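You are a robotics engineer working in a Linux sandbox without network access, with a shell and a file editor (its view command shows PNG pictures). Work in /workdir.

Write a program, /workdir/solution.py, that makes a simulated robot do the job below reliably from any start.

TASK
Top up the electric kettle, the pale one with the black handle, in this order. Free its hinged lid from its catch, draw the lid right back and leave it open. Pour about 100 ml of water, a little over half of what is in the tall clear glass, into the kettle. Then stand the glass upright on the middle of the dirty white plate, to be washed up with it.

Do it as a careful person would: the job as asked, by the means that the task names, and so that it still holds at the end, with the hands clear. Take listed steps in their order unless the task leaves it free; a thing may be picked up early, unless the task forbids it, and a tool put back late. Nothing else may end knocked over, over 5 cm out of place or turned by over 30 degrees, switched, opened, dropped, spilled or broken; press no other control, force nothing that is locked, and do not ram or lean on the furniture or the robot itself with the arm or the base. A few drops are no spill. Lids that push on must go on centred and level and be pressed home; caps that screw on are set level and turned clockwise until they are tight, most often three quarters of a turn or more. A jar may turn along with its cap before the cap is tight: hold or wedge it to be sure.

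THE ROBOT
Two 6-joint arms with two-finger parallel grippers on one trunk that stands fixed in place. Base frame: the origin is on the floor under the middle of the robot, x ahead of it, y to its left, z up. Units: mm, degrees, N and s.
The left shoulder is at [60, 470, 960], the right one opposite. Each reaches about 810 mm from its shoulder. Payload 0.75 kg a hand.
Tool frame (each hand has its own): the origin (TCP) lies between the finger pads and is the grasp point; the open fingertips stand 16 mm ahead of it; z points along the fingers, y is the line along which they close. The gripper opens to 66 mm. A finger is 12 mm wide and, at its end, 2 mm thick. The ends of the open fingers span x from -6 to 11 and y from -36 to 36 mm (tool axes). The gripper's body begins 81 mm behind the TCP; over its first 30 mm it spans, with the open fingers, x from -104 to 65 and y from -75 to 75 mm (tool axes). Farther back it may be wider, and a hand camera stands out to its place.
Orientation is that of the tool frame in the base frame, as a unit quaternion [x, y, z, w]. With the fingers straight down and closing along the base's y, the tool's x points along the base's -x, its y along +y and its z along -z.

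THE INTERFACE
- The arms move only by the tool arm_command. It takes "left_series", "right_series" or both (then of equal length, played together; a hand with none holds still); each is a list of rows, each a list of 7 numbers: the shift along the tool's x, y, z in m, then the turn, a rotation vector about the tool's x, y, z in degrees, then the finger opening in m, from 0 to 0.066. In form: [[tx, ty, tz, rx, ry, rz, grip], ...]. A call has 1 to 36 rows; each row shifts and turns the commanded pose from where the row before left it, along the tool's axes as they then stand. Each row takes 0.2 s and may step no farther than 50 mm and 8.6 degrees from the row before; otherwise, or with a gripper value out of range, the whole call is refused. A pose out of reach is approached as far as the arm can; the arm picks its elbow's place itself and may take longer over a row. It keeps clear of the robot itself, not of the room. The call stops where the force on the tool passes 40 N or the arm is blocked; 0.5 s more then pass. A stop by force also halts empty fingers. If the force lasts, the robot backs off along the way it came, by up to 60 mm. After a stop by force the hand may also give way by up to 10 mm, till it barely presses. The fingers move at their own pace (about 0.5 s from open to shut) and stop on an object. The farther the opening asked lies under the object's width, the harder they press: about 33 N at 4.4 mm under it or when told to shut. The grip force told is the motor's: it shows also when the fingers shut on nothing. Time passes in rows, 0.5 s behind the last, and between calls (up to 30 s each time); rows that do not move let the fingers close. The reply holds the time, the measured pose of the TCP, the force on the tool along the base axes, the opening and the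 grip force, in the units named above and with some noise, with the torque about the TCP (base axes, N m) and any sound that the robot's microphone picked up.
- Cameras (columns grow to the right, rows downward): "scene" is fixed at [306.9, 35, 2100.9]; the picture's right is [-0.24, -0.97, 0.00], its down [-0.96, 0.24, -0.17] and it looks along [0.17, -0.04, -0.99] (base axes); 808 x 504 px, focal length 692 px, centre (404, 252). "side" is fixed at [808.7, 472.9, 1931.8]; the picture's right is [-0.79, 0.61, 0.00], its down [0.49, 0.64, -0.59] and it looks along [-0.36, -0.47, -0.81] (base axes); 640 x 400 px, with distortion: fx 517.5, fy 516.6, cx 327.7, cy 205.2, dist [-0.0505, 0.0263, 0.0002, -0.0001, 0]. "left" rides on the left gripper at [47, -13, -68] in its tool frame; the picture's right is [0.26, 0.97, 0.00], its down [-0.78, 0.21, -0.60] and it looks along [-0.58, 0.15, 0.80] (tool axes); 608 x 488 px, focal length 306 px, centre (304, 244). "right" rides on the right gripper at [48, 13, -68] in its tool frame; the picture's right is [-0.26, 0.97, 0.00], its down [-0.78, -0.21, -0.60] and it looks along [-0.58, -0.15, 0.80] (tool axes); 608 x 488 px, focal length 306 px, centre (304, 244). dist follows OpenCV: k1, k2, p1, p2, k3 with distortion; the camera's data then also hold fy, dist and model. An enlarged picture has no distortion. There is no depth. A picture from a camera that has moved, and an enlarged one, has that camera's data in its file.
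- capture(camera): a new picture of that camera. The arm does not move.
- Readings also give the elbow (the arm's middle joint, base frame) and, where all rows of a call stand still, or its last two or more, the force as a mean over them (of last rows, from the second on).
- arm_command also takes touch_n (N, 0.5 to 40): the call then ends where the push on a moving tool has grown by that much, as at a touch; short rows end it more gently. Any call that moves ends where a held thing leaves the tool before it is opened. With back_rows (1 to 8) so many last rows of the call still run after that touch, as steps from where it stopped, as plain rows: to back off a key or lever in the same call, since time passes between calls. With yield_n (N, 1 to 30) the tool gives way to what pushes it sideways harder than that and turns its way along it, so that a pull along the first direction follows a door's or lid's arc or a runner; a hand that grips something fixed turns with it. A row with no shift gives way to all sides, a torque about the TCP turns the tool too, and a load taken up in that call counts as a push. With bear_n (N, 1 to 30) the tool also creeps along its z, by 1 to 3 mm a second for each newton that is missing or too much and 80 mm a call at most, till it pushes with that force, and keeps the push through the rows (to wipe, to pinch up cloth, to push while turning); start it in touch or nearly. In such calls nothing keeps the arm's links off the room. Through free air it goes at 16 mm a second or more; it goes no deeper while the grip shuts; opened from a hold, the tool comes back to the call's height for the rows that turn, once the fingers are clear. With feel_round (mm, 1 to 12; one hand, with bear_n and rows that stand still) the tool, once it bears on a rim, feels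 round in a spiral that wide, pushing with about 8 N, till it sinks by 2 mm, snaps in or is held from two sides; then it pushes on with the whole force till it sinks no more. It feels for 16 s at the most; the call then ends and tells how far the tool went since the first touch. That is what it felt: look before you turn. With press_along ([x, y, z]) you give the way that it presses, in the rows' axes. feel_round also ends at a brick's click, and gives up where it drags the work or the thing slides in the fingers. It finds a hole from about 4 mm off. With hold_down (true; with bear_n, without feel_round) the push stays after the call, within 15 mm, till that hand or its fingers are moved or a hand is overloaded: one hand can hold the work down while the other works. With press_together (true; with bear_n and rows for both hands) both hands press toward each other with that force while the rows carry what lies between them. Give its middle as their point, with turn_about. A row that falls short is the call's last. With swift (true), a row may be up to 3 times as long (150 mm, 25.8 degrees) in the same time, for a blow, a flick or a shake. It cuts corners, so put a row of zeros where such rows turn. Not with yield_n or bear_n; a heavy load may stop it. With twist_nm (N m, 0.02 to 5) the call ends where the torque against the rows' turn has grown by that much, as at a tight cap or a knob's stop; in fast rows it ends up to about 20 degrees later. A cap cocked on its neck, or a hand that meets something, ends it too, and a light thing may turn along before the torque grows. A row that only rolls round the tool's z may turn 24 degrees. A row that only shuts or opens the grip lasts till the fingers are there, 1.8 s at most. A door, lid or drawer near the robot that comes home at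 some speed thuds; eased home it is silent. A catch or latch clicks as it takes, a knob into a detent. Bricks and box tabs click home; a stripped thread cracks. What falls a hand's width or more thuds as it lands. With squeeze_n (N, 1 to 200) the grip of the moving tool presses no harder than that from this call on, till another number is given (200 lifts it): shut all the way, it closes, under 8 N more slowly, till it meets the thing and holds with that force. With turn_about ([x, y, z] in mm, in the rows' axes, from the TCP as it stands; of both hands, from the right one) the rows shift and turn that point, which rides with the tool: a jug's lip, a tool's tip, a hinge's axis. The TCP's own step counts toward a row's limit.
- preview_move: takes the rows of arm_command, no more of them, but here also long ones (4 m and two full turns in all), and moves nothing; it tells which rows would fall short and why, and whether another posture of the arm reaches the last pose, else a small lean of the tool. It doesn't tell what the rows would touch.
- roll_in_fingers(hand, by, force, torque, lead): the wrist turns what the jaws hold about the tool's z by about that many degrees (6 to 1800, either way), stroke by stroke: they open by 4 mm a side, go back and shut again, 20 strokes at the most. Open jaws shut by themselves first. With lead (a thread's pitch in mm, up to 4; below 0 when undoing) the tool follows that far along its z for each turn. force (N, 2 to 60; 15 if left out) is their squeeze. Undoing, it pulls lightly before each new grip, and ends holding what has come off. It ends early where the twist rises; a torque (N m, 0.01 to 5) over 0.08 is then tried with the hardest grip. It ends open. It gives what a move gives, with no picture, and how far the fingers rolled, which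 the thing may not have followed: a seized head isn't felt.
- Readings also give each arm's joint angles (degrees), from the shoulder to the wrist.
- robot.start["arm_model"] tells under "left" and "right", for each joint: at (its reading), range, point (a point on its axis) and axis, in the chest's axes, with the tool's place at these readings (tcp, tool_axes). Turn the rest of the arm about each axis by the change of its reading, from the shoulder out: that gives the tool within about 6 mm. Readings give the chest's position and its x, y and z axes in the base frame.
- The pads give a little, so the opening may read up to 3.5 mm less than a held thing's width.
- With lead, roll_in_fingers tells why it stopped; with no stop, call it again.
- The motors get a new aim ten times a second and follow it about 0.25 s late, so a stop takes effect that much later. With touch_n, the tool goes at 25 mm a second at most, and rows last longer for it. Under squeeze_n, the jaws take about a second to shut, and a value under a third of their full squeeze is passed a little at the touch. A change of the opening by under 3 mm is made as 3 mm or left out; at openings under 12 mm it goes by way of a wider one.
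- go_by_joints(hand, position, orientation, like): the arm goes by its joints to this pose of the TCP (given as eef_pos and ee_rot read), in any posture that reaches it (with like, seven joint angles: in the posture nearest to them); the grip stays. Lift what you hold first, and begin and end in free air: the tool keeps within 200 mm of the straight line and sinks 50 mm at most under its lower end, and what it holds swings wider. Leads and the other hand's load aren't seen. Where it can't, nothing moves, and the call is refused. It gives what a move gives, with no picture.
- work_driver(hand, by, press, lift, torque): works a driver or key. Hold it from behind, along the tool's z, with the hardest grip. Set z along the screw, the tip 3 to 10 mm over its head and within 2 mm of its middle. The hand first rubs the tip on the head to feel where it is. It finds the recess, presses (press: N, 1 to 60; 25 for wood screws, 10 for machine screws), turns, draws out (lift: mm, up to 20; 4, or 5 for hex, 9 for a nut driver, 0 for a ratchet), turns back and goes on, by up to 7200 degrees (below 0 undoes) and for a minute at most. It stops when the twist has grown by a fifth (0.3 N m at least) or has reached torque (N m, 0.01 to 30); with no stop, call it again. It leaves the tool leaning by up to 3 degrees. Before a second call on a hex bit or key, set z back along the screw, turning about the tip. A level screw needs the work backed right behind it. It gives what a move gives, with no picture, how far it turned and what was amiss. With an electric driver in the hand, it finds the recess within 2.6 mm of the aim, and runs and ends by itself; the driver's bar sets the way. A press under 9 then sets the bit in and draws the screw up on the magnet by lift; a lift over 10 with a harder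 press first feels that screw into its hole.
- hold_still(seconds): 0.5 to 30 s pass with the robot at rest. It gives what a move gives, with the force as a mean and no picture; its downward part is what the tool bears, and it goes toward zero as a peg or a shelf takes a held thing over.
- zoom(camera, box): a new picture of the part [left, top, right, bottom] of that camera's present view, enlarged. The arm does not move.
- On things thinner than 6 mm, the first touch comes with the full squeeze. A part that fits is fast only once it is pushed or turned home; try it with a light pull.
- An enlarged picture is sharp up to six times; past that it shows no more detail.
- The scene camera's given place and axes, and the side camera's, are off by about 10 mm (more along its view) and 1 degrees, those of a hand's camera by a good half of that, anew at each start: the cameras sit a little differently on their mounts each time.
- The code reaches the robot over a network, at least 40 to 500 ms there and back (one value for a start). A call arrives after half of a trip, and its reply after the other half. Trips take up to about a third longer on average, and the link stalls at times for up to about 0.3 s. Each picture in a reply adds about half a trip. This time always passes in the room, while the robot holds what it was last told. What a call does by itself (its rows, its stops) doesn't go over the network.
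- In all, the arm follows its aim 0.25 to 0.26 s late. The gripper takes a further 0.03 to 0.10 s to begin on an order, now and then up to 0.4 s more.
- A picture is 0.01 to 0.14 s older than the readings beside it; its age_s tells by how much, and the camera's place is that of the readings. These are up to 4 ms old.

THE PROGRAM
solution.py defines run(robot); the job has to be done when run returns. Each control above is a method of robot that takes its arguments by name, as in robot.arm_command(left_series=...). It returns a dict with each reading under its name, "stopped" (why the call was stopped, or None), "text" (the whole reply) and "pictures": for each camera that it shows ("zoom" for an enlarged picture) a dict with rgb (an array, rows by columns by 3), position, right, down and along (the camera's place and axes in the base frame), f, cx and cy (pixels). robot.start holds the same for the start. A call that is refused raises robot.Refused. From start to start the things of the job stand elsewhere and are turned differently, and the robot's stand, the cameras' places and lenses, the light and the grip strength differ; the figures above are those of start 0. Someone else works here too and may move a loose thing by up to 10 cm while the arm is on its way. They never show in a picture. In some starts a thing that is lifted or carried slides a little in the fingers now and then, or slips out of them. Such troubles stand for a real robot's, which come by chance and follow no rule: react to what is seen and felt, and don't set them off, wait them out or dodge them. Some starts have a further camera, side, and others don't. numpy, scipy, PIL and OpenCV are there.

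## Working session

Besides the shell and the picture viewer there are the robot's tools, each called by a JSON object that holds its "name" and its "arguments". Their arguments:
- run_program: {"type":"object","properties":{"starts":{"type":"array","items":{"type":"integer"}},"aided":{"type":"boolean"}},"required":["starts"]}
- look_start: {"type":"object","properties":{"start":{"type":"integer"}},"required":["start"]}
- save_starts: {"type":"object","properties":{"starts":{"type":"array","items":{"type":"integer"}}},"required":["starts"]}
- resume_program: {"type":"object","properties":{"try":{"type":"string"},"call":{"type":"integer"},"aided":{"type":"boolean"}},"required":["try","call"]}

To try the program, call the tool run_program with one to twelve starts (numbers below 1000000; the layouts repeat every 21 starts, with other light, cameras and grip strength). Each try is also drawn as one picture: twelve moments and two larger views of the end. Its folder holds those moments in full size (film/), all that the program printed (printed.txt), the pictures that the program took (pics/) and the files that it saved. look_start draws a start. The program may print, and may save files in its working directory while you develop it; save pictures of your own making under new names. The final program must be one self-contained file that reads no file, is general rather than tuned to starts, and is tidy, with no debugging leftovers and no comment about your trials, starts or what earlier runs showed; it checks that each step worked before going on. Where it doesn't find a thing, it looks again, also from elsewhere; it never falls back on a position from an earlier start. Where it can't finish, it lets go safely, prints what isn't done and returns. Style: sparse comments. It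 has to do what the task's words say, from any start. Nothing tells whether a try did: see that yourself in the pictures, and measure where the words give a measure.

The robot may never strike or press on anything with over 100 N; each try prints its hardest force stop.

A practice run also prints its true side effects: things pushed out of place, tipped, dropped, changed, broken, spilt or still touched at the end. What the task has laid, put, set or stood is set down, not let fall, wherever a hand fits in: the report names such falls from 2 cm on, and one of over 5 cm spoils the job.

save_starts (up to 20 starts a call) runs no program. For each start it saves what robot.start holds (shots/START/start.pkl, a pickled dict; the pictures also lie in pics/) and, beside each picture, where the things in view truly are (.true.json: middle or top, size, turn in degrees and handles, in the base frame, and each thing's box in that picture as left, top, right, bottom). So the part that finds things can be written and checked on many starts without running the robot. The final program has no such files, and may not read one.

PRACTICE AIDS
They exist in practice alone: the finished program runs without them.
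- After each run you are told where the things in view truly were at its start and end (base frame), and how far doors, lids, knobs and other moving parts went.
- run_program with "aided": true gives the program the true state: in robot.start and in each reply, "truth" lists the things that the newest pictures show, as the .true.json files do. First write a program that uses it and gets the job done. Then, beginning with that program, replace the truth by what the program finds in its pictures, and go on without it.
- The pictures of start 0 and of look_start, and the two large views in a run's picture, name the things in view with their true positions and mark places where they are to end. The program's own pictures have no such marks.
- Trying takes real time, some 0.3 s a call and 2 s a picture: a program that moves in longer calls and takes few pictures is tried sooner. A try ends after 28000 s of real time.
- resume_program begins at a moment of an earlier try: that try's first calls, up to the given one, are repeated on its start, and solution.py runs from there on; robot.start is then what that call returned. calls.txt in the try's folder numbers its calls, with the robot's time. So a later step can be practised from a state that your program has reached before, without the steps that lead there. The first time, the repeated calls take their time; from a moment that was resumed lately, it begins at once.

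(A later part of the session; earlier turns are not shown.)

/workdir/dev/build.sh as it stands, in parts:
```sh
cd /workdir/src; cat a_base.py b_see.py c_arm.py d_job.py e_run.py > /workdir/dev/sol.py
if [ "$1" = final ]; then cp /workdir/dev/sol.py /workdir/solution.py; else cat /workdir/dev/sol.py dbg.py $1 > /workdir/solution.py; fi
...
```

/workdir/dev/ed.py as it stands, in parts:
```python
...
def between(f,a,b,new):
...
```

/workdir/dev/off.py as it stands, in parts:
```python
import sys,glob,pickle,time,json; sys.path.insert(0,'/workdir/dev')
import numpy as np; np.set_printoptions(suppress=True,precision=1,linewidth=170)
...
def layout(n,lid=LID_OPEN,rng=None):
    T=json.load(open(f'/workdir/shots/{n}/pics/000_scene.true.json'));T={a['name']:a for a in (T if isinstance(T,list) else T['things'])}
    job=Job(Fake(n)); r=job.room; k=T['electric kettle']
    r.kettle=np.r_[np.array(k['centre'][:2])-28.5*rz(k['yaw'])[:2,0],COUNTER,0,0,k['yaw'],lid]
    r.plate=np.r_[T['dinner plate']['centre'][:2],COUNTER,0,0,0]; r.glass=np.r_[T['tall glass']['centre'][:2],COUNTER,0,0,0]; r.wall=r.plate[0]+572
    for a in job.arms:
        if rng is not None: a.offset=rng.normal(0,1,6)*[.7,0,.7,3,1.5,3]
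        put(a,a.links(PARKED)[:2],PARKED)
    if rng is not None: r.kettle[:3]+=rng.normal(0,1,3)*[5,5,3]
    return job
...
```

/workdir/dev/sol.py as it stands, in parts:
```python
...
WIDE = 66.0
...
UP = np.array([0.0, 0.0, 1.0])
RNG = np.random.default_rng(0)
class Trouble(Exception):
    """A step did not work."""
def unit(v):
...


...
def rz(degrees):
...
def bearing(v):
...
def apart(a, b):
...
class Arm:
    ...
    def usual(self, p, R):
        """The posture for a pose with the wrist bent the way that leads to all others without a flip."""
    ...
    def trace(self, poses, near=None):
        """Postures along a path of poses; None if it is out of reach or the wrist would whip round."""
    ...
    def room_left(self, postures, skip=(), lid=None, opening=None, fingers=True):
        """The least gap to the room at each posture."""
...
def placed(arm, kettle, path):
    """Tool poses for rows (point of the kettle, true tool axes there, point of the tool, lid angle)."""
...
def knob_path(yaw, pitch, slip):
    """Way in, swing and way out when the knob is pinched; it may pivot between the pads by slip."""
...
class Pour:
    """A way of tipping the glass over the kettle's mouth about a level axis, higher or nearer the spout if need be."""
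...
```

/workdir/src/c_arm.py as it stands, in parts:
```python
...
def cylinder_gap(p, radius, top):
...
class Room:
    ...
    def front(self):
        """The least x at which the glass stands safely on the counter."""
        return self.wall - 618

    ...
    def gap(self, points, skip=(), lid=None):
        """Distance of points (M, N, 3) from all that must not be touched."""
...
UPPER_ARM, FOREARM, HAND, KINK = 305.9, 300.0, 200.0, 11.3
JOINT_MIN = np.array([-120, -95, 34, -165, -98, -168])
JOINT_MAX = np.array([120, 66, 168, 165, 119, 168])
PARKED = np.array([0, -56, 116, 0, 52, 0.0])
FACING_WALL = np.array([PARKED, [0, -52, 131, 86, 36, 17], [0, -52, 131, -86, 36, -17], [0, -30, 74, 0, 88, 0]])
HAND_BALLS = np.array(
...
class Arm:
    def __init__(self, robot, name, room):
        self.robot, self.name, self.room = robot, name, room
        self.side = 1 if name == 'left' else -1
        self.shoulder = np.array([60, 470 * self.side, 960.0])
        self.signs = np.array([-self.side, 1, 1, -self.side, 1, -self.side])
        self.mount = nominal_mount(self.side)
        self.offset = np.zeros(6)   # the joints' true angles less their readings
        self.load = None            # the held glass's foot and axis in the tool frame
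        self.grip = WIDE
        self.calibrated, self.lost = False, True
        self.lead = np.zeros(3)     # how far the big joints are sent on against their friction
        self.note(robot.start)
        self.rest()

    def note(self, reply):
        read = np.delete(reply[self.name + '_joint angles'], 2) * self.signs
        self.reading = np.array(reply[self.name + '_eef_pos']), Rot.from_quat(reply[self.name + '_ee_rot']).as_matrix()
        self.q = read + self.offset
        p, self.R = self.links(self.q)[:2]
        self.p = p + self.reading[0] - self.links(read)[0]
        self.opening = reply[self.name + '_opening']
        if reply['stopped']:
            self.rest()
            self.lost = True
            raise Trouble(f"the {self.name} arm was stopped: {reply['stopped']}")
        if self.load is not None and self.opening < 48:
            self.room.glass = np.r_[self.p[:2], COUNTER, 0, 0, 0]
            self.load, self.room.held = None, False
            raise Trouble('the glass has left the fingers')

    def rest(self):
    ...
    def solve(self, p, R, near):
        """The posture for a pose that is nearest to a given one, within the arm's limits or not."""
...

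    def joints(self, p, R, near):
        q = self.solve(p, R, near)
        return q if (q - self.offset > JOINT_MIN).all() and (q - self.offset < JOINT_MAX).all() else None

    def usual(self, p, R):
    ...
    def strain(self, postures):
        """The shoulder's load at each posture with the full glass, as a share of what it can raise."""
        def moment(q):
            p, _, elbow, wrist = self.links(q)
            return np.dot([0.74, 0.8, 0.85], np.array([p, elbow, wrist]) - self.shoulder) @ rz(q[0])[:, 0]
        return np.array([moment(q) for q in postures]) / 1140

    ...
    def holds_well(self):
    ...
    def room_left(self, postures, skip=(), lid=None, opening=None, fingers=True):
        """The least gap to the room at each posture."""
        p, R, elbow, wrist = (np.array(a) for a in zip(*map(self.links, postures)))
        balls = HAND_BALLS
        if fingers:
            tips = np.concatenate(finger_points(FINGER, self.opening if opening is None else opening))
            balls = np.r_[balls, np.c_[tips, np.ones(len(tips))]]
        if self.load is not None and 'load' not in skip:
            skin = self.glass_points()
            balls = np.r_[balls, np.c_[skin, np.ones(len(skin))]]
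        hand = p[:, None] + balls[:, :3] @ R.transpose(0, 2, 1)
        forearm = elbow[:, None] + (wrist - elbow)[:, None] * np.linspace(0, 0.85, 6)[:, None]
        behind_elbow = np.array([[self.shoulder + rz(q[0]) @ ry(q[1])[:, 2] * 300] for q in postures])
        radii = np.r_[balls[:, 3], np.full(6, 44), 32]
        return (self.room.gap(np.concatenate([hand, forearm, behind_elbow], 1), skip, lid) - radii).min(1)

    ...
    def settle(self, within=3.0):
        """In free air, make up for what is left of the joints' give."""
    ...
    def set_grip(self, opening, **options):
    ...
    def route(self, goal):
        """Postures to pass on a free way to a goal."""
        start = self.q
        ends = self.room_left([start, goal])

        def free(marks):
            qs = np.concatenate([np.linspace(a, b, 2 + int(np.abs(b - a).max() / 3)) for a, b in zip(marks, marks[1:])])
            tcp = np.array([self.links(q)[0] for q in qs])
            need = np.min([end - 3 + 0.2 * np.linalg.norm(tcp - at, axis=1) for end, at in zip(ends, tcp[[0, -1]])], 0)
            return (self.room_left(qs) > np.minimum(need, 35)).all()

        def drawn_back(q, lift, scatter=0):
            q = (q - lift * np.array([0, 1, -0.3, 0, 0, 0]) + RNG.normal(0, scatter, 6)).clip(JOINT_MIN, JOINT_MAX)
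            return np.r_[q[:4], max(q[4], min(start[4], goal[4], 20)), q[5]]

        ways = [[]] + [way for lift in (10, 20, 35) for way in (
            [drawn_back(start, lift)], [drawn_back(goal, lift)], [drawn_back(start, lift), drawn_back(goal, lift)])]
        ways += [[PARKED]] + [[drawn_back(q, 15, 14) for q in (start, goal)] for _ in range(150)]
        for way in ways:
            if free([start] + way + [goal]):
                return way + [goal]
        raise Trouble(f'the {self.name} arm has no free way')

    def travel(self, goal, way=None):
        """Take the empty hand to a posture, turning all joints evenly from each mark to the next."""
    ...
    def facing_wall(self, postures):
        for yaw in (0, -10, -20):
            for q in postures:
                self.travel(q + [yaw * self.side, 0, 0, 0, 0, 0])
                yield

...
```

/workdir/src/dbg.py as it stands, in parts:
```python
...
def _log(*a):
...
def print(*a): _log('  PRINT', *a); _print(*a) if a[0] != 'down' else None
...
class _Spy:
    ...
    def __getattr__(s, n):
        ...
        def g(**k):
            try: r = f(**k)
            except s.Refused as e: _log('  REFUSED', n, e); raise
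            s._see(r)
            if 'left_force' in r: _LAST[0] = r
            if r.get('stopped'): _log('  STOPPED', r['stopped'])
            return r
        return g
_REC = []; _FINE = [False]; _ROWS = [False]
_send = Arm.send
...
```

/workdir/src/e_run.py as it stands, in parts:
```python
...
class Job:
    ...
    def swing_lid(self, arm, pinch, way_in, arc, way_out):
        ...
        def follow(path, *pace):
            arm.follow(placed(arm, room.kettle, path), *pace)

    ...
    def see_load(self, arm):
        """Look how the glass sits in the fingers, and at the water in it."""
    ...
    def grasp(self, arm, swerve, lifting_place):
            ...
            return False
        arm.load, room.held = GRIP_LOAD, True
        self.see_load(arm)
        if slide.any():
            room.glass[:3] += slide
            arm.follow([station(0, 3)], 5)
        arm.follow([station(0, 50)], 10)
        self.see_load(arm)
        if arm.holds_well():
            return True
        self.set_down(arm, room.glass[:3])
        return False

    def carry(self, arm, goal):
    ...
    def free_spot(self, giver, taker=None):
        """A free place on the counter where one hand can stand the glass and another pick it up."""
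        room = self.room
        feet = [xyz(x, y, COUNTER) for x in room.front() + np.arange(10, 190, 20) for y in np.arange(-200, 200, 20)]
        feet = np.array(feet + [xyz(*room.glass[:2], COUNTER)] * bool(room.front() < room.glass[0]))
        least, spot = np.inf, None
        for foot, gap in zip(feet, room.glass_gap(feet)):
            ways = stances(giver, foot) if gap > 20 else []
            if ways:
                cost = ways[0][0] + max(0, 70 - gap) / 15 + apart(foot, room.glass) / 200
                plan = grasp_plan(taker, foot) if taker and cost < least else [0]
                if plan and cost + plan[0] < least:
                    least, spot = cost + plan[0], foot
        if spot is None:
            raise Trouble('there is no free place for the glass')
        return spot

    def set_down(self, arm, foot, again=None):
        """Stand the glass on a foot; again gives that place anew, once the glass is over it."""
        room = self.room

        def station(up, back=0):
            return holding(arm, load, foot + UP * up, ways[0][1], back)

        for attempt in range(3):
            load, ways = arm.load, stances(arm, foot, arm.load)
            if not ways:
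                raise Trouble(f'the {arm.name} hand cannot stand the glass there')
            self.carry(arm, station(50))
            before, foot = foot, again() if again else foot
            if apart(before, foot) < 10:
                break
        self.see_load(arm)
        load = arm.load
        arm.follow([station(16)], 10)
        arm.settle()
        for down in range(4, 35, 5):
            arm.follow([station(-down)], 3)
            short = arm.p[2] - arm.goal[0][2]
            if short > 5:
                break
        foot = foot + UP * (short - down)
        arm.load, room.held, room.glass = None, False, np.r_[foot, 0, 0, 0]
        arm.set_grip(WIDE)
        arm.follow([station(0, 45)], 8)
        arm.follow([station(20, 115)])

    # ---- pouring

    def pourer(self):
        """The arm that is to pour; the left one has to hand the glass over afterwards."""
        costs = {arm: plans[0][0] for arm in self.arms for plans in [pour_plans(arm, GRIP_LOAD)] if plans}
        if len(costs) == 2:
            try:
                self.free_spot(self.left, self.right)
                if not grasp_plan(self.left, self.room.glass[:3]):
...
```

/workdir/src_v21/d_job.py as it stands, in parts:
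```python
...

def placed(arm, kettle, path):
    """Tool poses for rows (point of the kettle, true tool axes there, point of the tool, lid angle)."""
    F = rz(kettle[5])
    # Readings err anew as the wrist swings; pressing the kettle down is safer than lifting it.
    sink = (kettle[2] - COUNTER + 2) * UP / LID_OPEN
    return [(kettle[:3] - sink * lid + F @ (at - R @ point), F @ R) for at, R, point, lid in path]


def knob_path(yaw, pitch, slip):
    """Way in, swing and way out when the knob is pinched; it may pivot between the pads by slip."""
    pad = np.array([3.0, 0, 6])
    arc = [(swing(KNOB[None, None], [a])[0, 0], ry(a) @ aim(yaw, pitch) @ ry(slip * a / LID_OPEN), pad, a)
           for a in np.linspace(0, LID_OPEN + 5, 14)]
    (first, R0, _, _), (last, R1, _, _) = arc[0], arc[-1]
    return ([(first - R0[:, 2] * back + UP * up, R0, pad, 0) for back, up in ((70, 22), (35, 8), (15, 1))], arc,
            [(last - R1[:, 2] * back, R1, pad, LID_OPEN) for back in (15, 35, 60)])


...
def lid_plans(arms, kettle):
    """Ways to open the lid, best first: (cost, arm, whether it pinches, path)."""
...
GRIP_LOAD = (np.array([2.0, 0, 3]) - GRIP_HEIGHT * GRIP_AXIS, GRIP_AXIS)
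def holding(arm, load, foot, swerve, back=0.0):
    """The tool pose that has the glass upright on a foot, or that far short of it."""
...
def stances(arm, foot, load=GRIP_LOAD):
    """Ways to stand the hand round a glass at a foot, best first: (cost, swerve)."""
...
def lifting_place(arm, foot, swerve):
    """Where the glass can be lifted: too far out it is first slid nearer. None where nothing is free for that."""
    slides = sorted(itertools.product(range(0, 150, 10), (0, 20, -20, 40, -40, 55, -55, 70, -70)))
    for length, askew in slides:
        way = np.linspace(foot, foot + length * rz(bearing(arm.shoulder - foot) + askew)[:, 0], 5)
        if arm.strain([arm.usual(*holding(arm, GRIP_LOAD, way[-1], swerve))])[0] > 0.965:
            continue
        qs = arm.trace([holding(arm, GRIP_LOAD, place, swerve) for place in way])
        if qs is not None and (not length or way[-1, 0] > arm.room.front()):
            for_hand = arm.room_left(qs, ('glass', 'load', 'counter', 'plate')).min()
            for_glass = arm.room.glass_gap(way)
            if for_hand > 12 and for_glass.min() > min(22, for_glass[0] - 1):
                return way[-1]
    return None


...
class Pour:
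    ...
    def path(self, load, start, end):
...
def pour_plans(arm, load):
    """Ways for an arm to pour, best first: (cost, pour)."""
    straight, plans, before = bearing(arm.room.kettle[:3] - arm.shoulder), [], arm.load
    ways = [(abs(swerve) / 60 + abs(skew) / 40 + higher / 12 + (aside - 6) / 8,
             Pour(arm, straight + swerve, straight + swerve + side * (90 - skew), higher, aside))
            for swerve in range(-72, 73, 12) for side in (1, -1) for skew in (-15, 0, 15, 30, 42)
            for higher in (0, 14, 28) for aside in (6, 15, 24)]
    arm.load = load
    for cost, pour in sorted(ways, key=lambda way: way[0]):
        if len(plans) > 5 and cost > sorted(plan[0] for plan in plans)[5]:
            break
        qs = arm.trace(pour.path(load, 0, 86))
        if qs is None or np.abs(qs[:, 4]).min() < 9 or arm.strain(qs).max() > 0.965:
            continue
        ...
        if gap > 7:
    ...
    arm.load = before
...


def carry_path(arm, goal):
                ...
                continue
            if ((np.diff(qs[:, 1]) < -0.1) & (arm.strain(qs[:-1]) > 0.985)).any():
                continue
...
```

View /workdir/pics/z.png

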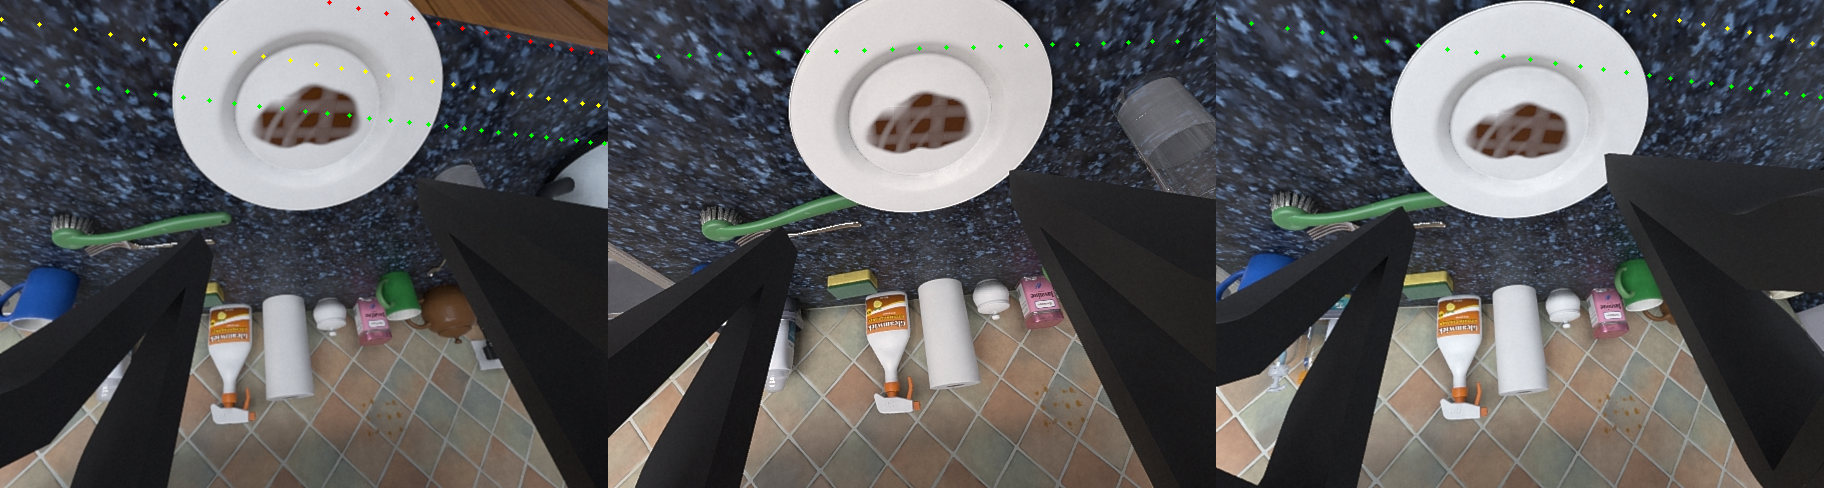

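```bash
cd /workdir; python3 - <<'E'
import sys; sys.path.insert(0,'/workdir/dev'); from ed import *
sub('c_arm.py',"return self.wall - 618","return self.wall - 675")
sub('c_arm.py',"PARKED = np.array([0, -56, 116, 0, 52, 0.0])","PARKED = np.array([0, -44, 112, 0, 45, 0.0])")
sub('c_arm.py',"FACING_WALL = np.array([PARKED, [0, -52, 131, 86, 36, 17], [0, -52, 131, -86, 36, -17], [0, -30, 74, 0, 88, 0]])",
 "FACING_WALL = np.array([PARKED, [-5, -46, 120, 82, 36, 21], [-5, -46, 120, -82, 36, -21], [0, -30, 74, 0, 88, 0]])")
sub('c_arm.py',"self.travel(q + [yaw * self.side, 0, 0, 0, 0, 0])","self.travel(np.r_[(q[0] + yaw) * self.side, q[1:]])")
sub('c_arm.py',"""        if reply['stopped']:
            self.rest()
            self.lost = True
            raise Trouble(f"the {self.name} arm was stopped: {reply['stopped']}")
""","""        if reply['stopped'] or 'out of reach' in reply['text']:
            self.rest()
            self.lost = True
            raise Trouble(f"the {self.name} arm did not get there: {reply['stopped'] or 'out of reach'}")
""")
sub('c_arm.py',"""        q = self.solve(p, R, near)
        return q if (q - self.offset > JOINT_MIN).all() and (q - self.offset < JOINT_MAX).all() else None
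""","""        q = self.solve(p, R, near)
        return q if self.allowed(q) else None
""")
sub('c_arm.py',"""    def joints(self, p, R, near):""",'''    def allowed(self, q):
        """Within the joints' ranges, with the wrist well ahead of the shoulder's axis."""
        ahead = np.sin(np.radians([q[1] + KINK, q[1] + q[2]])) @ [UPPER_ARM, FOREARM]
        return ahead > 60 and (q - self.offset > JOINT_MIN).all() and (q - self.offset < JOINT_MAX).all()

    def joints(self, p, R, near):''')
sub('c_arm.py',"""            qs = np.concatenate([np.linspace(a, b, 2 + int(np.abs(b - a).max() / 3)) for a, b in zip(marks, marks[1:])])
""","""            if not all(map(self.allowed, marks[1:-1])):
                return False
            qs = np.concatenate([np.linspace(a, b, 2 + int(np.abs(b - a).max() / 3)) for a, b in zip(marks, marks[1:])])
""")
sub('c_arm.py',"""            q = (q - lift * np.array([0, 1, -0.3, 0, 0, 0]) + RNG.normal(0, scatter, 6)).clip(JOINT_MIN, JOINT_MAX)
""","""            q = q - lift * np.array([0, 1, -0.3, 0, 0, 0]) + RNG.normal(0, scatter, 6)
""")
sub('c_arm.py',"for _ in range(150)]","for _ in range(300)]")
sub('c_arm.py',"""        return (self.room.gap(np.concatenate([hand, forearm, behind_elbow], 1), skip, lid) - radii).min(1)""",
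"""        to_room = self.room.gap(np.concatenate([hand, forearm, behind_elbow], 1), skip, lid) - radii
        to_base = cylinder_gap(hand - self.shoulder, 85, 70) - balls[:, 3]
        return np.minimum(to_room.min(1), to_base.min(1))""")
sub('c_arm.py',"""        return np.array([moment(q) for q in postures]) / 1140""","""        return np.array([moment(q) for q in postures]) / self.strength""")
sub('c_arm.py',"        self.grip = WIDE\n","        self.grip = WIDE\n        self.strength = 1077.0\n")
sub('c_arm.py',"as a share of what it can raise","as a share of what it surely raises")
sub('d_job.py',"swerve))])[0] > 0.965:","swerve))])[0] > 1:")
sub('d_job.py',"arm.strain(qs).max() > 0.965","arm.strain(qs).max() > 1.005")
sub('d_job.py',"(arm.strain(qs[:-1]) > 0.985)","(arm.strain(qs[:-1]) > 1.01)")
sub('e_run.py',"np.arange(10, 190, 20)","np.arange(5, 250, 20)")
sub('e_run.py',"""        if arm.holds_well():
            return True
        self.set_down(arm, room.glass[:3])
        return False
""","""        if arm.goal[0][2] - arm.p[2] > 22:
            arm.strength *= 0.975
            self.lower(arm, room.glass[:3], swerve)
        elif not arm.holds_well():
            self.set_down(arm, room.glass[:3])
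        return arm.load is not None
""")
between('e_run.py',"    def set_down(self","    # ---- pouring",'''    def set_down(self, arm, foot, again=None):
        """Stand the glass on a foot; again gives that place anew, once the glass is over it."""
        for attempt in range(3):
            ways = stances(arm, foot, arm.load)
            if not ways:
                raise Trouble(f'the {arm.name} hand cannot stand the glass there')
            self.carry(arm, holding(arm, arm.load, foot + 50 * UP, ways[0][1]))
            before, foot = foot, again() if again else foot
            if apart(before, foot) < 10:
                break
        self.see_load(arm)
        arm.follow([holding(arm, arm.load, foot + 16 * UP, ways[0][1])], 10)
        arm.settle()
        self.lower(arm, foot, ways[0][1])

    def lower(self, arm, foot, swerve):
        """Lower the glass till the hand stays behind its aim, let go and draw back."""
        def station(up, back=0):
            return holding(arm, load, foot + UP * up, swerve, back)

        load = arm.load
        for down in range(4, 35, 5):
            arm.follow([station(-down)], 3)
            short = arm.p[2] - arm.goal[0][2]
            if short > 5:
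                break
        foot = foot + UP * (short - down)
        arm.load, self.room.held, self.room.glass = None, False, np.r_[foot, 0, 0, 0]
        arm.set_grip(WIDE)
        arm.follow([station(0, 45)], 8)
        arm.follow([station(20, 115)])

''')
sub('dbg.py',"            if r.get('stopped'): _log('  STOPPED', r['stopped'])\n","            if r.get('stopped'): _log('  STOPPED', r['stopped'])\n            if 'out of reach' in r.get('text', ''): _log('  SHORT', [l for l in r['text'].split('\\n') if 'out of reach' in l])\n")
E
sed -i 's/r.wall=r.plate\[0\]+572/r.wall=r.plate[0]+570 if n%21 else 1200/; s/s.start.setdefault(.stopped.,None)/s.start.setdefault("stopped",None); s.start.setdefault("text","")/' dev/off.py
cat > dev/mc1.py <<'E'
from off import *
rng=np.random.default_rng(int(sys.argv[1]))
for n in range(int(sys.argv[1]),21,2):
    o=[];o2=[];t0=time.time()
    for k in range(5):
        job=layout(n,0,rng); job.room.kettle[:3]+=[4,0,5]; job.room.kettle[5]+=rng.normal(0,1.5)
        p=lid_plans(job.arms,job.room.kettle); o.append(f'{p[0][1].name[0]}{"kh"[not p[0][2]]}{p[0][0]:.1f}/{len(p)}' if p else '----')
        job.room.kettle[6]=82+rng.normal(1,2)
        load=(GRIP_LOAD[0]+rng.normal(0,1.5,3),unit(GRIP_LOAD[1]+rng.normal(0,.015,3)))
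        ps=[pour_plans(a,load) for a in job.arms]; o2.append('|'.join(f'{p[0][0]:.1f}' if p else '-' for p in ps))
    print(f'{n:2}',*o,'  pour',*o2,f'{time.time()-t0:.0f}s',flush=True)
E
sh dev/build.sh; cd dev; export OMP_NUM_THREADS=1; (python3 mc1.py 0 & python3 mc1.py 1; wait) | sort -n
```

```text
 0 lk6.2/13 lh7.3/11 lk6.4/11 lk6.3/12 lh7.4/10   pour 1.1|- 1.0|- 1.0|- 1.1|- 1.0|- 19s
 1 lk0.9/14 lk0.8/15 lk0.9/23 lk1.2/22 lk0.5/13   pour 1.4|- 1.9|- 1.8|- 1.9|- 1.8|- 23s
 2 lk0.8/20 lk0.8/16 lk1.9/12 lk1.0/14 lk0.9/23   pour 3.2|- 2.8|- 3.2|- 3.2|- 3.9|- 30s
 3 lh4.1/8 lh4.1/8 lh4.1/8 lh4.1/8 lh4.0/8   pour 1.0|- 1.1|- 0.8|- 0.9|- 0.9|- 19s
 4 lh4.0/8 lh4.0/14 lh4.0/25 rk3.4/19 lh4.0/12   pour 1.1|- 1.1|- 1.1|- 1.1|- 0.8|- 31s
 5 lh4.0/10 lh4.0/15 lh4.0/12 lh4.0/9 lh4.0/14   pour 1.0|- 1.1|- 0.8|- 1.0|- 1.0|- 16s
 6 ---- lk2.4/11 ---- ---- lk5.6/1   pour 7.5|- 4.6|- 11.8|- 6.3|- 5.9|- 54s
 7 lk0.0/8 lk1.2/10 lk1.3/10 lk1.2/10 lk0.0/13   pour 1.9|0.8 1.9|0.8 1.9|0.9 1.9|0.8 1.9|0.8 10s
 8 lk1.2/22 lk3.0/20 lk1.5/22 lk1.5/23 lk3.9/11   pour 1.4|- 1.1|- 1.1|- 1.1|- 1.1|- 27s
 9 lk1.5/15 lk0.2/10 lk4.3/6 lk2.3/12 lk0.2/12   pour 1.9|- 1.3|- 4.0|- 1.9|- 1.9|- 24s
10 lk4.6/5 lk2.8/10 lk5.4/3 lk2.6/25 lk1.7/29   pour 4.2|- 2.6|14.7 4.0|- 4.9|14.2 3.1|11.8 66s
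11 lh4.0/8 lh4.0/8 lh4.0/8 lh4.0/8 lh4.0/8   pour 1.1|- 1.1|- 1.1|- 1.0|- 1.0|- 13s
12 lk1.6/14 lk4.9/4 lk1.6/18 lk4.9/3 lk0.0/10   pour 3.0|- 5.4|- 1.9|- 6.6|- 3.3|- 37s
13 lk5.7/2 lk4.7/20 lk4.7/21 lk4.4/25 lk5.9/19   pour 5.1|- 8.1|- 8.3|- 6.8|- 9.3|- 38s
14 ---- lk10.3/2 ---- ---- lk4.4/28   pour 7.5|- 7.6|- 9.5|- 6.6|- 7.9|- 32s
15 lk0.0/11 lk1.4/14 lk1.5/13 lk0.0/10 lk4.8/6   pour 1.9|0.6 2.1|2.2 1.9|1.5 2.1|1.7 2.1|1.7 28s
16 lk1.6/23 lk2.2/31 lk3.2/17 lk1.8/22 lk1.9/28   pour 1.1|- 1.1|12.0 1.1|- 1.1|13.5 1.1|- 22s
17 lh4.0/8 lh4.0/8 lh4.0/8 lh4.0/8 lh4.0/8   pour 1.1|- 0.8|- 1.1|- 0.8|- 1.0|- 21s
18 lk3.0/3 lk3.3/2 ---- lk2.9/2 lk2.0/5   pour 6.9|- 5.1|4.3 3.9|- 3.9|3.9 4.3|3.3 40s
19 lk4.6/19 rk5.7/3 rk4.9/7 rk5.4/3 rk5.0/20   pour 6.1|0.9 -|1.5 11.3|1.3 9.9|1.1 -|1.1 34s
20 lh4.2/11 lk3.0/23 lk3.7/28 lk3.4/22 lk3.5/27   pour 1.0|1.7 1.2|2.4 1.0|1.7 1.1|2.3 1.0|1.9 11s
```

```bash
cd /workdir/dev; cat > mc2.py <<'E'
from off import *
import collections
for n in map(int,sys.argv[1:]):
    job=layout(n,0); kettle=job.room.kettle; kettle[:3]+=[8,2,6]; print(n,kettle)
    for arm in job.arms[:1]:
        straight = bearing(kettle[:3] - arm.shoulder) - kettle[5]; print('straight rel',(straight+180)%360-180)
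        for pitch in (15,25,35,45,55):
          for slip in (-20,0,20,40):
            o=[]
            for swerve in range(-72,73,8):
                path=sum(knob_path(straight+swerve,pitch,slip),[]); P=placed(arm,kettle,path); qs=arm.trace(P)
                if qs is None:
                    near=arm.usual(*P[0]); why='?'
                    for i,(p,R) in enumerate(P):
                        q=arm.solve(p,R,near)
                        bad=np.flatnonzero((q<JOINT_MIN)|(q>JOINT_MAX))
                        if len(bad): why=f'q{bad[0]+1}'; break
                        if not arm.allowed(q): why='sh'; break
                        if i and np.abs(q-near).max()>32: why='wh'; break
                        near=q
                    o.append(why); continue
                lids=np.array([r[3] for r in path]); gap=arm.room_left(qs,lid=lids,fingers=False).min(); touch=min(arm.room_left(qs,lid=lids,opening=o_).min() for o_ in (24,50))
                o.append('OK' if gap>6 and touch>-.5 else f'g{gap:.0f}' if gap<=6 else f't{touch:.0f}')
            print(pitch,f'{slip:3}',*[f'{x:4}' for x in o])
E
python3 mc2.py 6 14 18
```

```text
6 [576.9 192.1 916.    0.    0.  102.    0. ]
straight rel -130.26058871442913
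15 -20 q3   q3   q4   q4   q4   q4   q4   q4   wh   g-15 wh   q6   q6   q6   q6   q6   q6   q3   q3  
15   0 q3   q3   q5   g-50 q4   q4   q4   q4   wh   g-2  wh   q6   q6   q6   q6   q6   OK   q3   q3  
15  20 q3   q3   g-31 g-31 g-25 g-12 g-5  g-11 g-12 wh   q6   q6   q6   wh   wh   wh   wh   q3   q3  
15  40 q3   q3   g-12 g-11 g-11 g-4  g-3  g-1  g-0  wh   wh   wh   wh   wh   t-2  t-2  t-2  q3   q3  
25 -20 q3   q3   q4   q4   q4   q4   q4   q4   wh   wh   wh   q6   q6   q6   q6   q6   q3   q3   q3  
25   0 q3   q3   g-31 g-33 g-26 g-22 q4   q4   q4   wh   wh   wh   q6   q6   q6   q6   q3   q3   q3  
25  20 q3   q3   g-28 g-26 g-24 g-12 g0   g5   g2   g4   wh   wh   wh   wh   wh   wh   q3   q3   q3  
25  40 q3   q3   g4   g4   g4   g4   g5   g5   t-2  t-2  t-2  t-2  t-2  t-2  t-2  t-2  q3   q3   q3  
35 -20 q3   q3   q3   q3   q4   q4   q4   q4   q4   wh   wh   wh   q6   q6   q6   q3   q3   q3   q3  
35   0 q3   q3   q3   q3   g-25 g-12 g-7  g-13 g-13 q4   wh   wh   t-1  wh   wh   q3   q3   q3   q3  
35  20 q3   q3   q3   q3   g-12 g-6  g4   t-2  t-2  t-2  t-2  t-2  t-2  t-2  t-2  q3   q3   q3   q3  
35  40 q3   q3   q3   q3   t-2  t-2  t-2  t-2  t-2  t-2  t-2  t-2  t-2  t-2  t-2  q3   q3   q3   q3  
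45 -20 q3   q3   q3   q3   q3   q3   q4   q4   q4   wh   wh   wh   q6   q3   q3   q3   q3   q3   q3  
45   0 q3   q3   q3   q3   q3   q3   g-0  g3   g-0  g3   t-2  t-2  t-2  q3   q3   q3   q3   q3   q3  
45  20 q3   q3   q3   q3   q3   q3   t-2  t-2  t-2  t-2  t-2  t-2  t-2  q3   q3   q3   q3   q3   q3  
45  40 q3   q3   q3   q3   q3   q3   t-2  t-2  t-2  t-2  t-2  t-2  t-2  q3   q3   q3   q3   q3   q3  
55 -20 q3   q3   q3   q3   q3   q3   q3   q3   q3   q3   q3   q3   q3   q3   q3   q3   q3   q3   q3  
55   0 q3   q3   q3   q3   q3   q3   q3   q3   q3   q3   q3   q3   q3   q3   q3   q3   q3   q3   q3  
55  20 q3   q3   q3   q3   q3   q3   q3   q3   q3   q3   q3   q3   q3   q3   q3   q3   q3   q3   q3  
55  40 q3   q3   q3   q3   q3   q3   q3   q3   q3   q3   q3   q3   q3   q3   q3   q3   q3   q3   q3  
14 [572.9 281.1 916.    0.    0.  168.    0. ]
straight rel 171.7780204154331
15 -20 q3   q6   q6   q6   q6   q6   q6   q6   wh   q5   wh   q6   q6   q6   q6   q6   q6   q5   q3  
15   0 q3   q6   q6   q6   q6   q6   q6   q6   wh   q5   wh   q6   q6   q6   q6   q6   q6   q6   q3  
15  20 q3   q6   q6   q6   q6   q6   q6   q6   wh   q5   wh   q6   q6   q6   q6   q6   q6   q6   q3  
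15  40 q3   q6   q6   q6   q6   q6   q6   q6   q6   g-11 q4   q6   q6   q6   q6   q6   q6   q6   q3  
25 -20 q3   q3   q6   q6   q6   q6   q6   q6   wh   q5   wh   q6   q6   q6   q6   q6   q6   q3   q3  
25   0 q3   q3   q6   q6   q6   q6   q6   q6   wh   wh   wh   q6   q6   q6   q6   q6   q6   q3   q3  
25  20 q3   q3   q6   q6   q6   q6   q6   q6   wh   wh   wh   q6   q6   q6   q6   q6   q6   q3   q3  
25  40 q3   q3   q6   q6   q6   q6   q6   q6   wh   wh   g4   g4   g4   q6   q6   q6   q6   q3   q3  
35 -20 q3   q3   q3   q6   q6   q6   q6   wh   wh   wh   wh   q6   q6   q6   q6   q6   q3   q3   q3  
35   0 q3   q3   q3   q6   q6   q6   q6   q6   wh   wh   wh   q6   q6   q6   q6   q6   q3   q3   q3  
35  20 q3   q3   q3   q6   q6   q6   q6   q6   wh   wh   wh   q6   q6   q6   q6   q6   q3   q3   q3  
35  40 q3   q3   q3   q6   q6   wh   wh   wh   wh   wh   t-2  t-2  t-2  t-2  q6   q6   q3   q3   q3  
45 -20 q3   q3   q3   q3   q6   q6   q6   wh   wh   wh   wh   q6   q6   q6   q6   q3   q3   q3   q3  
45   0 q3   q3   q3   q3   q6   q6   q6   wh   wh   wh   wh   q6   q6   q6   q6   q3   q3   q3   q3  
45  20 q3   q3   q3   q3   q6   q6   wh   wh   g5   wh   g3   g2   q6   q6   q6   q3   q3   q3   q3  
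45  40 q3   q3   q3   q3   wh   wh   wh   wh   wh   t-2  t-2  t-2  t-2  t-2  t-2  q3   q3   q3   q3  
55 -20 q3   q3   q3   q3   q3   q3   q3   q3   wh   wh   wh   q3   q3   q3   q3   q3   q3   q3   q3  
55   0 q3   q3   q3   q3   q3   q3   q3   q3   wh   wh   wh   q3   q3   q3   q3   q3   q3   q3   q3  
55  20 q3   q3   q3   q3   q3   q3   q3   q3   wh   wh   t-2  q3   q3   q3   q3   q3   q3   q3   q3  
55  40 q3   q3   q3   q3   q3   q3   q3   q3   t-2  t-2  t-1  q3   q3   q3   q3   q3   q3   q3   q3  
18 [483.  116.5 916.    0.    0.   88.    0. ]
straight rel -127.8836743424223
15 -20 q3   q5   q4   q4   q4   q4   q4   q4   wh   wh   wh   q6   q6   q6   q6   q6   t-5  t-5  q3  
15   0 q3   q5   q5   q5   q4   q4   q4   q4   wh   g2   q6   q6   q6   q6   q6   q6   OK   OK   q3  
15  20 q3   g-22 g-31 g-32 g-21 g-9  g-5  g-13 g-10 wh   q6   q6   q6   wh   OK   wh   t-1  t-1  q3  
15  40 q3   g-9  g-12 g-12 g-9  g-3  g-2  g-1  g0   wh   wh   wh   wh   t-2  t-2  t-2  t-2  t-2  q3  
25 -20 q3   q5   q4   q4   q4   q4   q4   q4   wh   wh   wh   q6   q6   q6   q6   q6   OK   q3   q3  
25   0 q3   q5   q5   q5   g-22 g-24 q4   q4   q4   wh   wh   q6   q6   q6   q6   q6   OK   q3   q3  
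25  20 q3   g-21 g-29 g-29 g-21 g-8  g4   g3   g2   t-1  wh   wh   wh   wh   wh   t-1  t-1  q3   q3  
25  40 q3   g4   g4   g4   g4   g4   g5   g6   t-2  t-2  t-2  t-2  t-2  t-2  t-2  t-2  t-2  q3   q3  
35 -20 q3   q3   q5   q4   q4   q4   q4   q4   q4   wh   wh   wh   q6   q6   q6   q6   q3   q3   q3  
35   0 q3   q3   g-31 g-32 g-21 g-8  g-7  g-15 g-11 g0   wh   wh   wh   wh   wh   wh   q3   q3   q3  
35  20 q3   q3   g-13 g-13 g-11 g-3  t-2  t-2  t-2  t-2  t-2  t-2  t-2  t-2  t-2  t-2  q3   q3   q3  
35  40 q3   q3   t-2  t-2  t-2  t-2  t-2  t-2  t-2  t-2  t-2  t-2  t-2  t-2  t-2  t-2  q3   q3   q3  
45 -20 q3   q3   q3   q3   g-23 g-26 q4   q4   q4   q4   wh   wh   wh   wh   wh   q3   q3   q3   q3  
45   0 q3   q3   q3   q3   g-21 g-9  g4   g1   g0   g5   t-2  t-2  t-2  t-2  t-2  q3   q3   q3   q3  
45  20 q3   q3   q3   q3   g3   t-2  t-2  t-2  t-2  t-2  t-2  t-2  t-2  t-2  t-2  q3   q3   q3   q3  
45  40 q3   q3   q3   q3   t-2  t-2  t-2  t-2  t-2  t-2  t-2  t-2  t-2  t-2  t-2  q3   q3   q3   q3  
55 -20 q3   q3   q3   q3   q3   q3   q3   q3   g-12 g0   q4   q3   q3   q3   q3   q3   q3   q3   q3  
55   0 q3   q3   q3   q3   q3   q3   q3   q3   t-2  t-2  t-2  q3   q3   q3   q3   q3   q3   q3   q3  
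55  20 q3   q3   q3   q3   q3   q3   q3   q3   t-2  t-2  t-2  q3   q3   q3   q3   q3   q3   q3   q3  
55  40 q3   q3   q3   q3   q3   q3   q3   q3   t-2  t-2  t-2  q3   q3   q3   q3   q3   q3   q3   q3  
```

```bash
cd /workdir; python3 - <<'E'
import sys; sys.path.insert(0,'/workdir/dev'); from ed import *
between('d_job.py',"def placed(","def knob_path",'''def placed(kettle, path):
    """Tool poses for rows (point of the kettle, tool axes there, point of the tool, lid angle)."""
    F = rz(kettle[5])
    return [(kettle[:3] + F @ (at - R @ point), F @ R) for at, R, point, _ in path]


''')
sub('d_job.py',"placed(arm, kettle, path)","placed(kettle, path)")
sub('e_run.py',"placed(arm, room.kettle,","placed(room.kettle,",0)
E
sh dev/build.sh; cd dev; sed -i 's/placed(arm,kettle,path)/placed(kettle,path)/; s/for pitch in (15,25,35,45,55)/for pitch in (25,35,45,55)/; s/for slip in (-20,0,20,40)/for slip in (0,20,40,60)/' mc2.py; python3 mc2.py 6 14 13
```

```text
6 [576.9 192.1 916.    0.    0.  102.    0. ]
straight rel -130.26058871442913
25   0 q3   q3   g-30 g-33 g-25 g-19 q4   q4   q4   wh   wh   wh   q6   q6   q6   q6   q3   q3   q3  
25  20 q3   q3   g-22 g-21 g-19 g-9  g3   g5   OK   OK   wh   wh   wh   wh   wh   wh   q3   q3   q3  
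25  40 q3   q3   g4   g4   g4   g4   g5   g5   OK   OK   OK   OK   OK   OK   OK   OK   q3   q3   q3  
25  60 q3   q3   g4   g4   g4   g4   g5   g5   OK   OK   OK   OK   OK   OK   OK   OK   q3   q3   q3  
35   0 q3   q3   q3   q3   g-24 g-12 g-2  g-8  g-8  q4   wh   wh   OK   wh   wh   q3   q3   q3   q3  
35  20 q3   q3   q3   q3   g-6  g0   OK   OK   OK   OK   OK   OK   OK   OK   OK   q3   q3   q3   q3  
35  40 q3   q3   q3   q3   OK   OK   OK   OK   OK   OK   OK   OK   OK   OK   OK   q3   q3   q3   q3  
35  60 q3   q3   q3   q3   OK   OK   OK   OK   OK   OK   OK   OK   OK   OK   OK   q3   q3   q3   q3  
45   0 q3   q3   q3   q3   q3   q3   g2   OK   g5   OK   OK   OK   OK   q3   q3   q3   q3   q3   q3  
45  20 q3   q3   q3   q3   q3   q3   OK   OK   OK   OK   OK   OK   OK   q3   q3   q3   q3   q3   q3  
45  40 q3   q3   q3   q3   q3   q3   OK   OK   OK   OK   OK   OK   OK   q3   q3   q3   q3   q3   q3  
45  60 q3   q3   q3   q3   q3   q3   OK   OK   q3   q3   q3   q3   q3   q3   q3   q3   q3   q3   q3  
55   0 q3   q3   q3   q3   q3   q3   q3   q3   q3   q3   q3   q3   q3   q3   q3   q3   q3   q3   q3  
55  20 q3   q3   q3   q3   q3   q3   q3   q3   q3   q3   q3   q3   q3   q3   q3   q3   q3   q3   q3  
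55  40 q3   q3   q3   q3   q3   q3   q3   q3   q3   q3   q3   q3   q3   q3   q3   q3   q3   q3   q3  
55  60 q3   q3   q3   q3   q3   q3   q3   q3   q3   q3   q3   q3   q3   q3   q3   q3   q3   q3   q3  
14 [572.9 281.1 916.    0.    0.  168.    0. ]
straight rel 171.7780204154331
25   0 q3   q3   q6   q6   q6   q6   q6   q6   wh   wh   wh   q6   q6   q6   q6   q6   q6   q3   q3  
25  20 q3   q3   q6   q6   q6   q6   q6   q6   wh   wh   wh   q6   q6   q6   q6   q6   q6   q3   q3  
25  40 q3   q3   q6   q6   q6   q6   q6   q6   wh   wh   g4   g4   g4   q6   q6   q6   q6   q3   q3  
25  60 q3   q3   wh   wh   q6   wh   wh   wh   wh   g4   g4   g4   g4   g4   g5   OK   q6   q3   q3  
35   0 q3   q3   q3   q6   q6   q6   q6   q6   wh   wh   wh   q6   q6   q6   q6   q6   q3   q3   q3  
35  20 q3   q3   q3   q6   q6   q6   q6   q6   wh   wh   q4   q6   q6   q6   q6   q6   q3   q3   q3  
35  40 q3   q3   q3   wh   q6   wh   wh   q6   wh   wh   OK   OK   OK   OK   OK   q6   q3   q3   q3  
35  60 q3   q3   q3   OK   OK   OK   OK   OK   OK   OK   OK   OK   OK   OK   OK   OK   q3   q3   q3  
45   0 q3   q3   q3   q3   q6   q6   q6   wh   wh   wh   wh   q6   q6   q6   q6   q3   q3   q3   q3  
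45  20 q3   q3   q3   q3   q6   q6   wh   wh   OK   wh   OK   OK   OK   q6   q6   q3   q3   q3   q3  
45  40 q3   q3   q3   q3   wh   wh   wh   wh   OK   OK   OK   OK   OK   OK   OK   q3   q3   q3   q3  
45  60 q3   q3   q3   q3   OK   OK   OK   OK   OK   OK   OK   OK   OK   OK   OK   q3   q3   q3   q3  
55   0 q3   q3   q3   q3   q3   q3   q3   q3   wh   wh   wh   q3   q3   q3   q3   q3   q3   q3   q3  
55  20 q3   q3   q3   q3   q3   q3   q3   q3   wh   wh   OK   q3   q3   q3   q3   q3   q3   q3   q3  
55  40 q3   q3   q3   q3   q3   q3   q3   q3   OK   OK   OK   q3   q3   q3   q3   q3   q3   q3   q3  
55  60 q3   q3   q3   q3   q3   q3   q3   q3   OK   OK   OK   q3   q3   q3   q3   q3   q3   q3   q3  
13 [565.6 203.8 916.    0.    0.  159.    0. ]
straight rel 173.23218542748145
25   0 q3   q3   q6   q6   q6   q6   q6   q6   wh   wh   wh   q6   q6   q6   q6   q6   q6   q3   q3  
25  20 q3   q3   q6   q6   q6   q6   q6   q6   wh   wh   wh   q6   q6   q6   q6   q6   q6   q3   q3  
25  40 q3   q3   q6   q6   q6   q6   q6   q6   wh   wh   g4   g4   q6   q6   q6   q6   q6   q3   q3  
25  60 q3   q3   OK   OK   OK   OK   g5   wh   wh   g4   g4   g4   g4   g5   g5   q6   q6   q3   q3  
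35   0 q3   q3   q3   q6   q6   q6   q6   q6   wh   wh   wh   q6   q6   q6   q6   q6   q3   q3   q3  
35  20 q3   q3   q3   q6   q6   q6   q6   q6   wh   wh   wh   q6   q6   q6   q6   q6   q3   q3   q3  
35  40 q3   q3   q3   wh   q6   wh   q6   wh   OK   wh   OK   OK   OK   q6   q6   q6   q3   q3   q3  
35  60 q3   q3   q3   OK   OK   OK   OK   OK   OK   OK   OK   OK   OK   OK   OK   OK   q3   q3   q3  
45   0 q3   q3   q3   q3   q3   q6   q6   wh   wh   wh   wh   q6   q6   q6   q3   q3   q3   q3   q3  
45  20 q3   q3   q3   q3   q3   q6   wh   wh   wh   wh   wh   q6   q6   q6   q3   q3   q3   q3   q3  
45  40 q3   q3   q3   q3   q3   wh   wh   wh   wh   OK   OK   OK   OK   OK   q3   q3   q3   q3   q3  
45  60 q3   q3   q3   q3   q3   OK   OK   OK   OK   OK   OK   OK   OK   OK   q3   q3   q3   q3   q3  
55   0 q3   q3   q3   q3   q3   q3   q3   q3   q3   q3   q3   q3   q3   q3   q3   q3   q3   q3   q3  
55  20 q3   q3   q3   q3   q3   q3   q3   q3   q3   q3   q3   q3   q3   q3   q3   q3   q3   q3   q3  
55  40 q3   q3   q3   q3   q3   q3   q3   q3   q3   q3   q3   q3   q3   q3   q3   q3   q3   q3   q3  
55  60 q3   q3   q3   q3   q3   q3   q3   q3   q3   q3   q3   q3   q3   q3   q3   q3   q3   q3   q3  
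```

```bash
cd /workdir/dev; cat > mc3.py <<'E'
from off import *
for n in map(int,sys.argv[1:]):
    job=layout(n); kettle=job.room.kettle; kettle[:3]+=[5,0,3]; kettle[6]=85; print(n,kettle)
    arm=job.left; load=arm.load=GRIP_LOAD; straight=bearing(kettle[:3]-arm.shoulder)
    for side in (1,-1):
      for skew in (-30,-15,0,15,30,42,55):
        o=[]
        for swerve in range(-84,85,12):
            best=None
            for higher,aside in ((0,6),(14,15),(28,24)):
                pour=Pour(arm,straight+swerve,straight+swerve+side*(90-skew),higher,aside); P=pour.path(load,0,86); qs=arm.trace(P)
                if qs is None:
                    near=arm.usual(*P[0]); why='?'
                    for i,(p,R) in enumerate(P):
                        q=arm.solve(p,R,near); bad=np.flatnonzero((q<JOINT_MIN)|(q>JOINT_MAX))
                        if len(bad): why=f'q{bad[0]+1}'; break
                        if i and np.abs(q-near).max()>32: why='wh'; break
                        near=q
                elif np.abs(qs[:,4]).min()<9: why='sg'
                elif arm.strain(qs).max()>1.005: why='st'
                else:
                    g=arm.room_left(qs,('glass',),opening=61).min(); why=f'g{g:.0f}'
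                o.append(why)
            o[-3:]=['/'.join(o[-3:]) if any(x[0]=='g' and int(x[1:])>0 for x in o[-3:]) else o[-3]]
        print(f'{side:2} {skew:3}',*[f'{x:4}' for x in o])
E
python3 mc3.py 14 13 6
```

```text
14 [569.9 279.1 913.    0.    0.  168.   85. ]
 1 -30 g-34 g-37 g-37 g-39 g-37 q4   q4   q6   q6   q6   q6   q3   q3   q3   q3  
 1 -15 g-13 g-22 g-28 g-31 g-29 g-36 q6   q6   q6   q6   q6   q3   q3   q3   q3  
 1   0 q5   g-10 g-12 g-19 g-25 g-27 q4   q6   q6   q6   q6   q3   q3   q3   q3  
 1  15 q5   q5   g-10 g-11 g-11 g-19 q4   wh   g-22 g-30 g-31 q3   q3   q3   q3  
 1  30 q5   q5   q5   g-12 g-13 g-7  q4   g-19 g-22 g-17 g-14 st   q3   q3   q3  
 1  42 q5   q5   q5   q5   q5   g-7  wh   g-7  g-8  g-10 g-10 g-9  q3   q3   q3  
 1  55 q5   q3   q3   q3   q3   q3   wh   g-8  g-7  g-7  g-4  g2/g-3/q3 q3   q3   q3  
-1 -30 q3   q3   q3   q3   q6   q6   q6   q6   q4   q4   g-29 g-34 g-38 g-37 g-37
-1 -15 q3   q3   q3   q3   q6   q6   q6   q6   q6   g-36 g-39 g-33 g-31 g-30 g-24
-1   0 q3   q3   q3   q3   q6   q6   q6   q6   q4   g-29 g-23 g-27 g-21 g-15 q5  
-1  15 q3   q3   q3   q3   g-20 g-27 g-32 wh   q4   g-24 g-22 g-14 g-8  q5   q5  
-1  30 q3   q3   q3   st   g-14/g-9/g2 g-13/g-9/g1 g-15 g-21 q4   g-16 g-8  g-9  q5   q5   q5  
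-1  42 q3   q3   q3   g-8/g1/st g-8/g4/g3 g-9  g-10 g-10 wh   g-7  q5   q5   q5   q5   q5  
-1  55 q3   q3   q3   g-13 g-2  g-2  g-6  g-9  wh   q3   q5   q3   q3   q3   q5  
13 [562.6 201.8 913.    0.    0.  159.   85. ]
 1 -30 g-36 g-36 g-38 g-39 g-36 q4   q4   q6   q6   q6   q3   q3   q3   q3   q3  
 1 -15 g-14 g-23 g-27 g-31 g-30 g-36 q4   q6   q6   q6   q3   q3   q3   q3   q3  
 1   0 g-11 g-10 g-13 g-20 g-26 g-26 q6   q6   q6   q6   q6   q3   q3   q3   q3  
 1  15 q5   q5   g-11 g-11 g-12 g-20 q6   sg   g-23 g-31 st   q3   q3   q3   q3  
 1  30 q5   q5   q3   q3   g-12 g-7  q4   g-20 g-22 g-16 g-14 q3   q3   q3   q3  
 1  42 q5   q5   q3   q3   q3   g-7  wh   g-7  g-9  g-10 g-10 st   q3   q3   q3  
 1  55 q5   q3   q3   q3   q3   q3   wh   wh   g-7  g-6  g-5  g1/q3/q3 q3   q3   q3  
-1 -30 q3   q3   q3   q3   q3   q6   q6   q6   q4   q4   g-29 g-34 g-39 g-38 g-35
-1 -15 q3   q3   q3   q3   q3   q6   q6   q6   q4   g-37 g-38 g-32 g-31 g-29 g-24
-1   0 q3   q3   q3   q3   q6   q6   q6   q6   q4   g-28 g-24 g-26 g-20 g-14 g-13
-1  15 q3   q3   q3   q3   st   g-29 g-32 sg   q6   g-24 g-22 g-14 g-10 q5   q5  
-1  30 q3   q3   q3   q3   g-13/g-9/g2 g-14 g-16 g-21 q4   g-15 g-7  q3   q3   q5   q5  
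-1  42 q3   q3   q3   st   g-8/g3/g1 g-9  g-10 g-10 wh   g-7  q3   q3   q3   q5   q5  
-1  55 q3   q3   q3   g3/q3/q3 g-1  g-4  g-6  wh   wh   q3   q3   q3   q3   q3   q5  
6 [573.9 190.1 913.    0.    0.  102.   85. ]
 1 -30 g-32 g-29 g-32 g-38 g-38 q4   q4   q6   q6   q6   q3   q3   q3   q3   q3  
 1 -15 g-36 g-37 g-33 g-22 g-27 g-29 q6   q6   q6   q6   q3   q3   q3   q3   q3  
 1   0 g-27 g-24 g-32 g-37 g-31 g-19 q4   q6   q6   q6   q3   q3   q3   q3   q2  
 1  15 q5   q3   g-21 g-20 g-29 g-32 q4   sg   g-24 g-18 st   q3   q3   q3   q2  
 1  30 q5   q3   q3   q3   g-18 g-14 q4   g-15/g-9/g2 g-19/g-11/g2 g-21/g-12/g3 g-14 q3   q3   q3   q2  
 1  42 q5   q3   q3   q3   q3   q3   wh   g-8/g4/g9 g-9/g4/g18 g-10/g4/g19 g-10/g5/g20 st   q3   q3   q3  
 1  55 q3   q3   q3   q3   q3   q3   wh   wh   q3   q3   q3   q3   q3   q3   q3  
-1 -30 q3   q3   q3   q3   q3   q6   q6   q6   q4   q4   g-36 g-31 g-29 g-28 g-27
-1 -15 q3   q3   q3   q3   q3   q6   q6   q6   q4   g-25 g-18 g-12 g-12 g-11 g-10
-1   0 q2   q3   q3   q3   q3   q6   q6   q6   q4   g-12 g-11 g-11 g-8  g-7  q3  
-1  15 q2   q3   q3   q3   st   g-23 g-16 sg   q4   g-11 g-7  g-8  g-7  q3   q5  
-1  30 q2   q3   q3   q3   g-17 g-10 g-11 g-8  q4   g-10 g-7  q3   q3   q3   q5  
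-1  42 q3   q3   q3   st   g-7  g-9  g-11 g-9  q4   q3   q3   q3   q3   q3   q5  
-1  55 q3   q3   q3   q3   q3   q3   q3   wh   wh   q3   q3   q3   q3   q3   q3  
```

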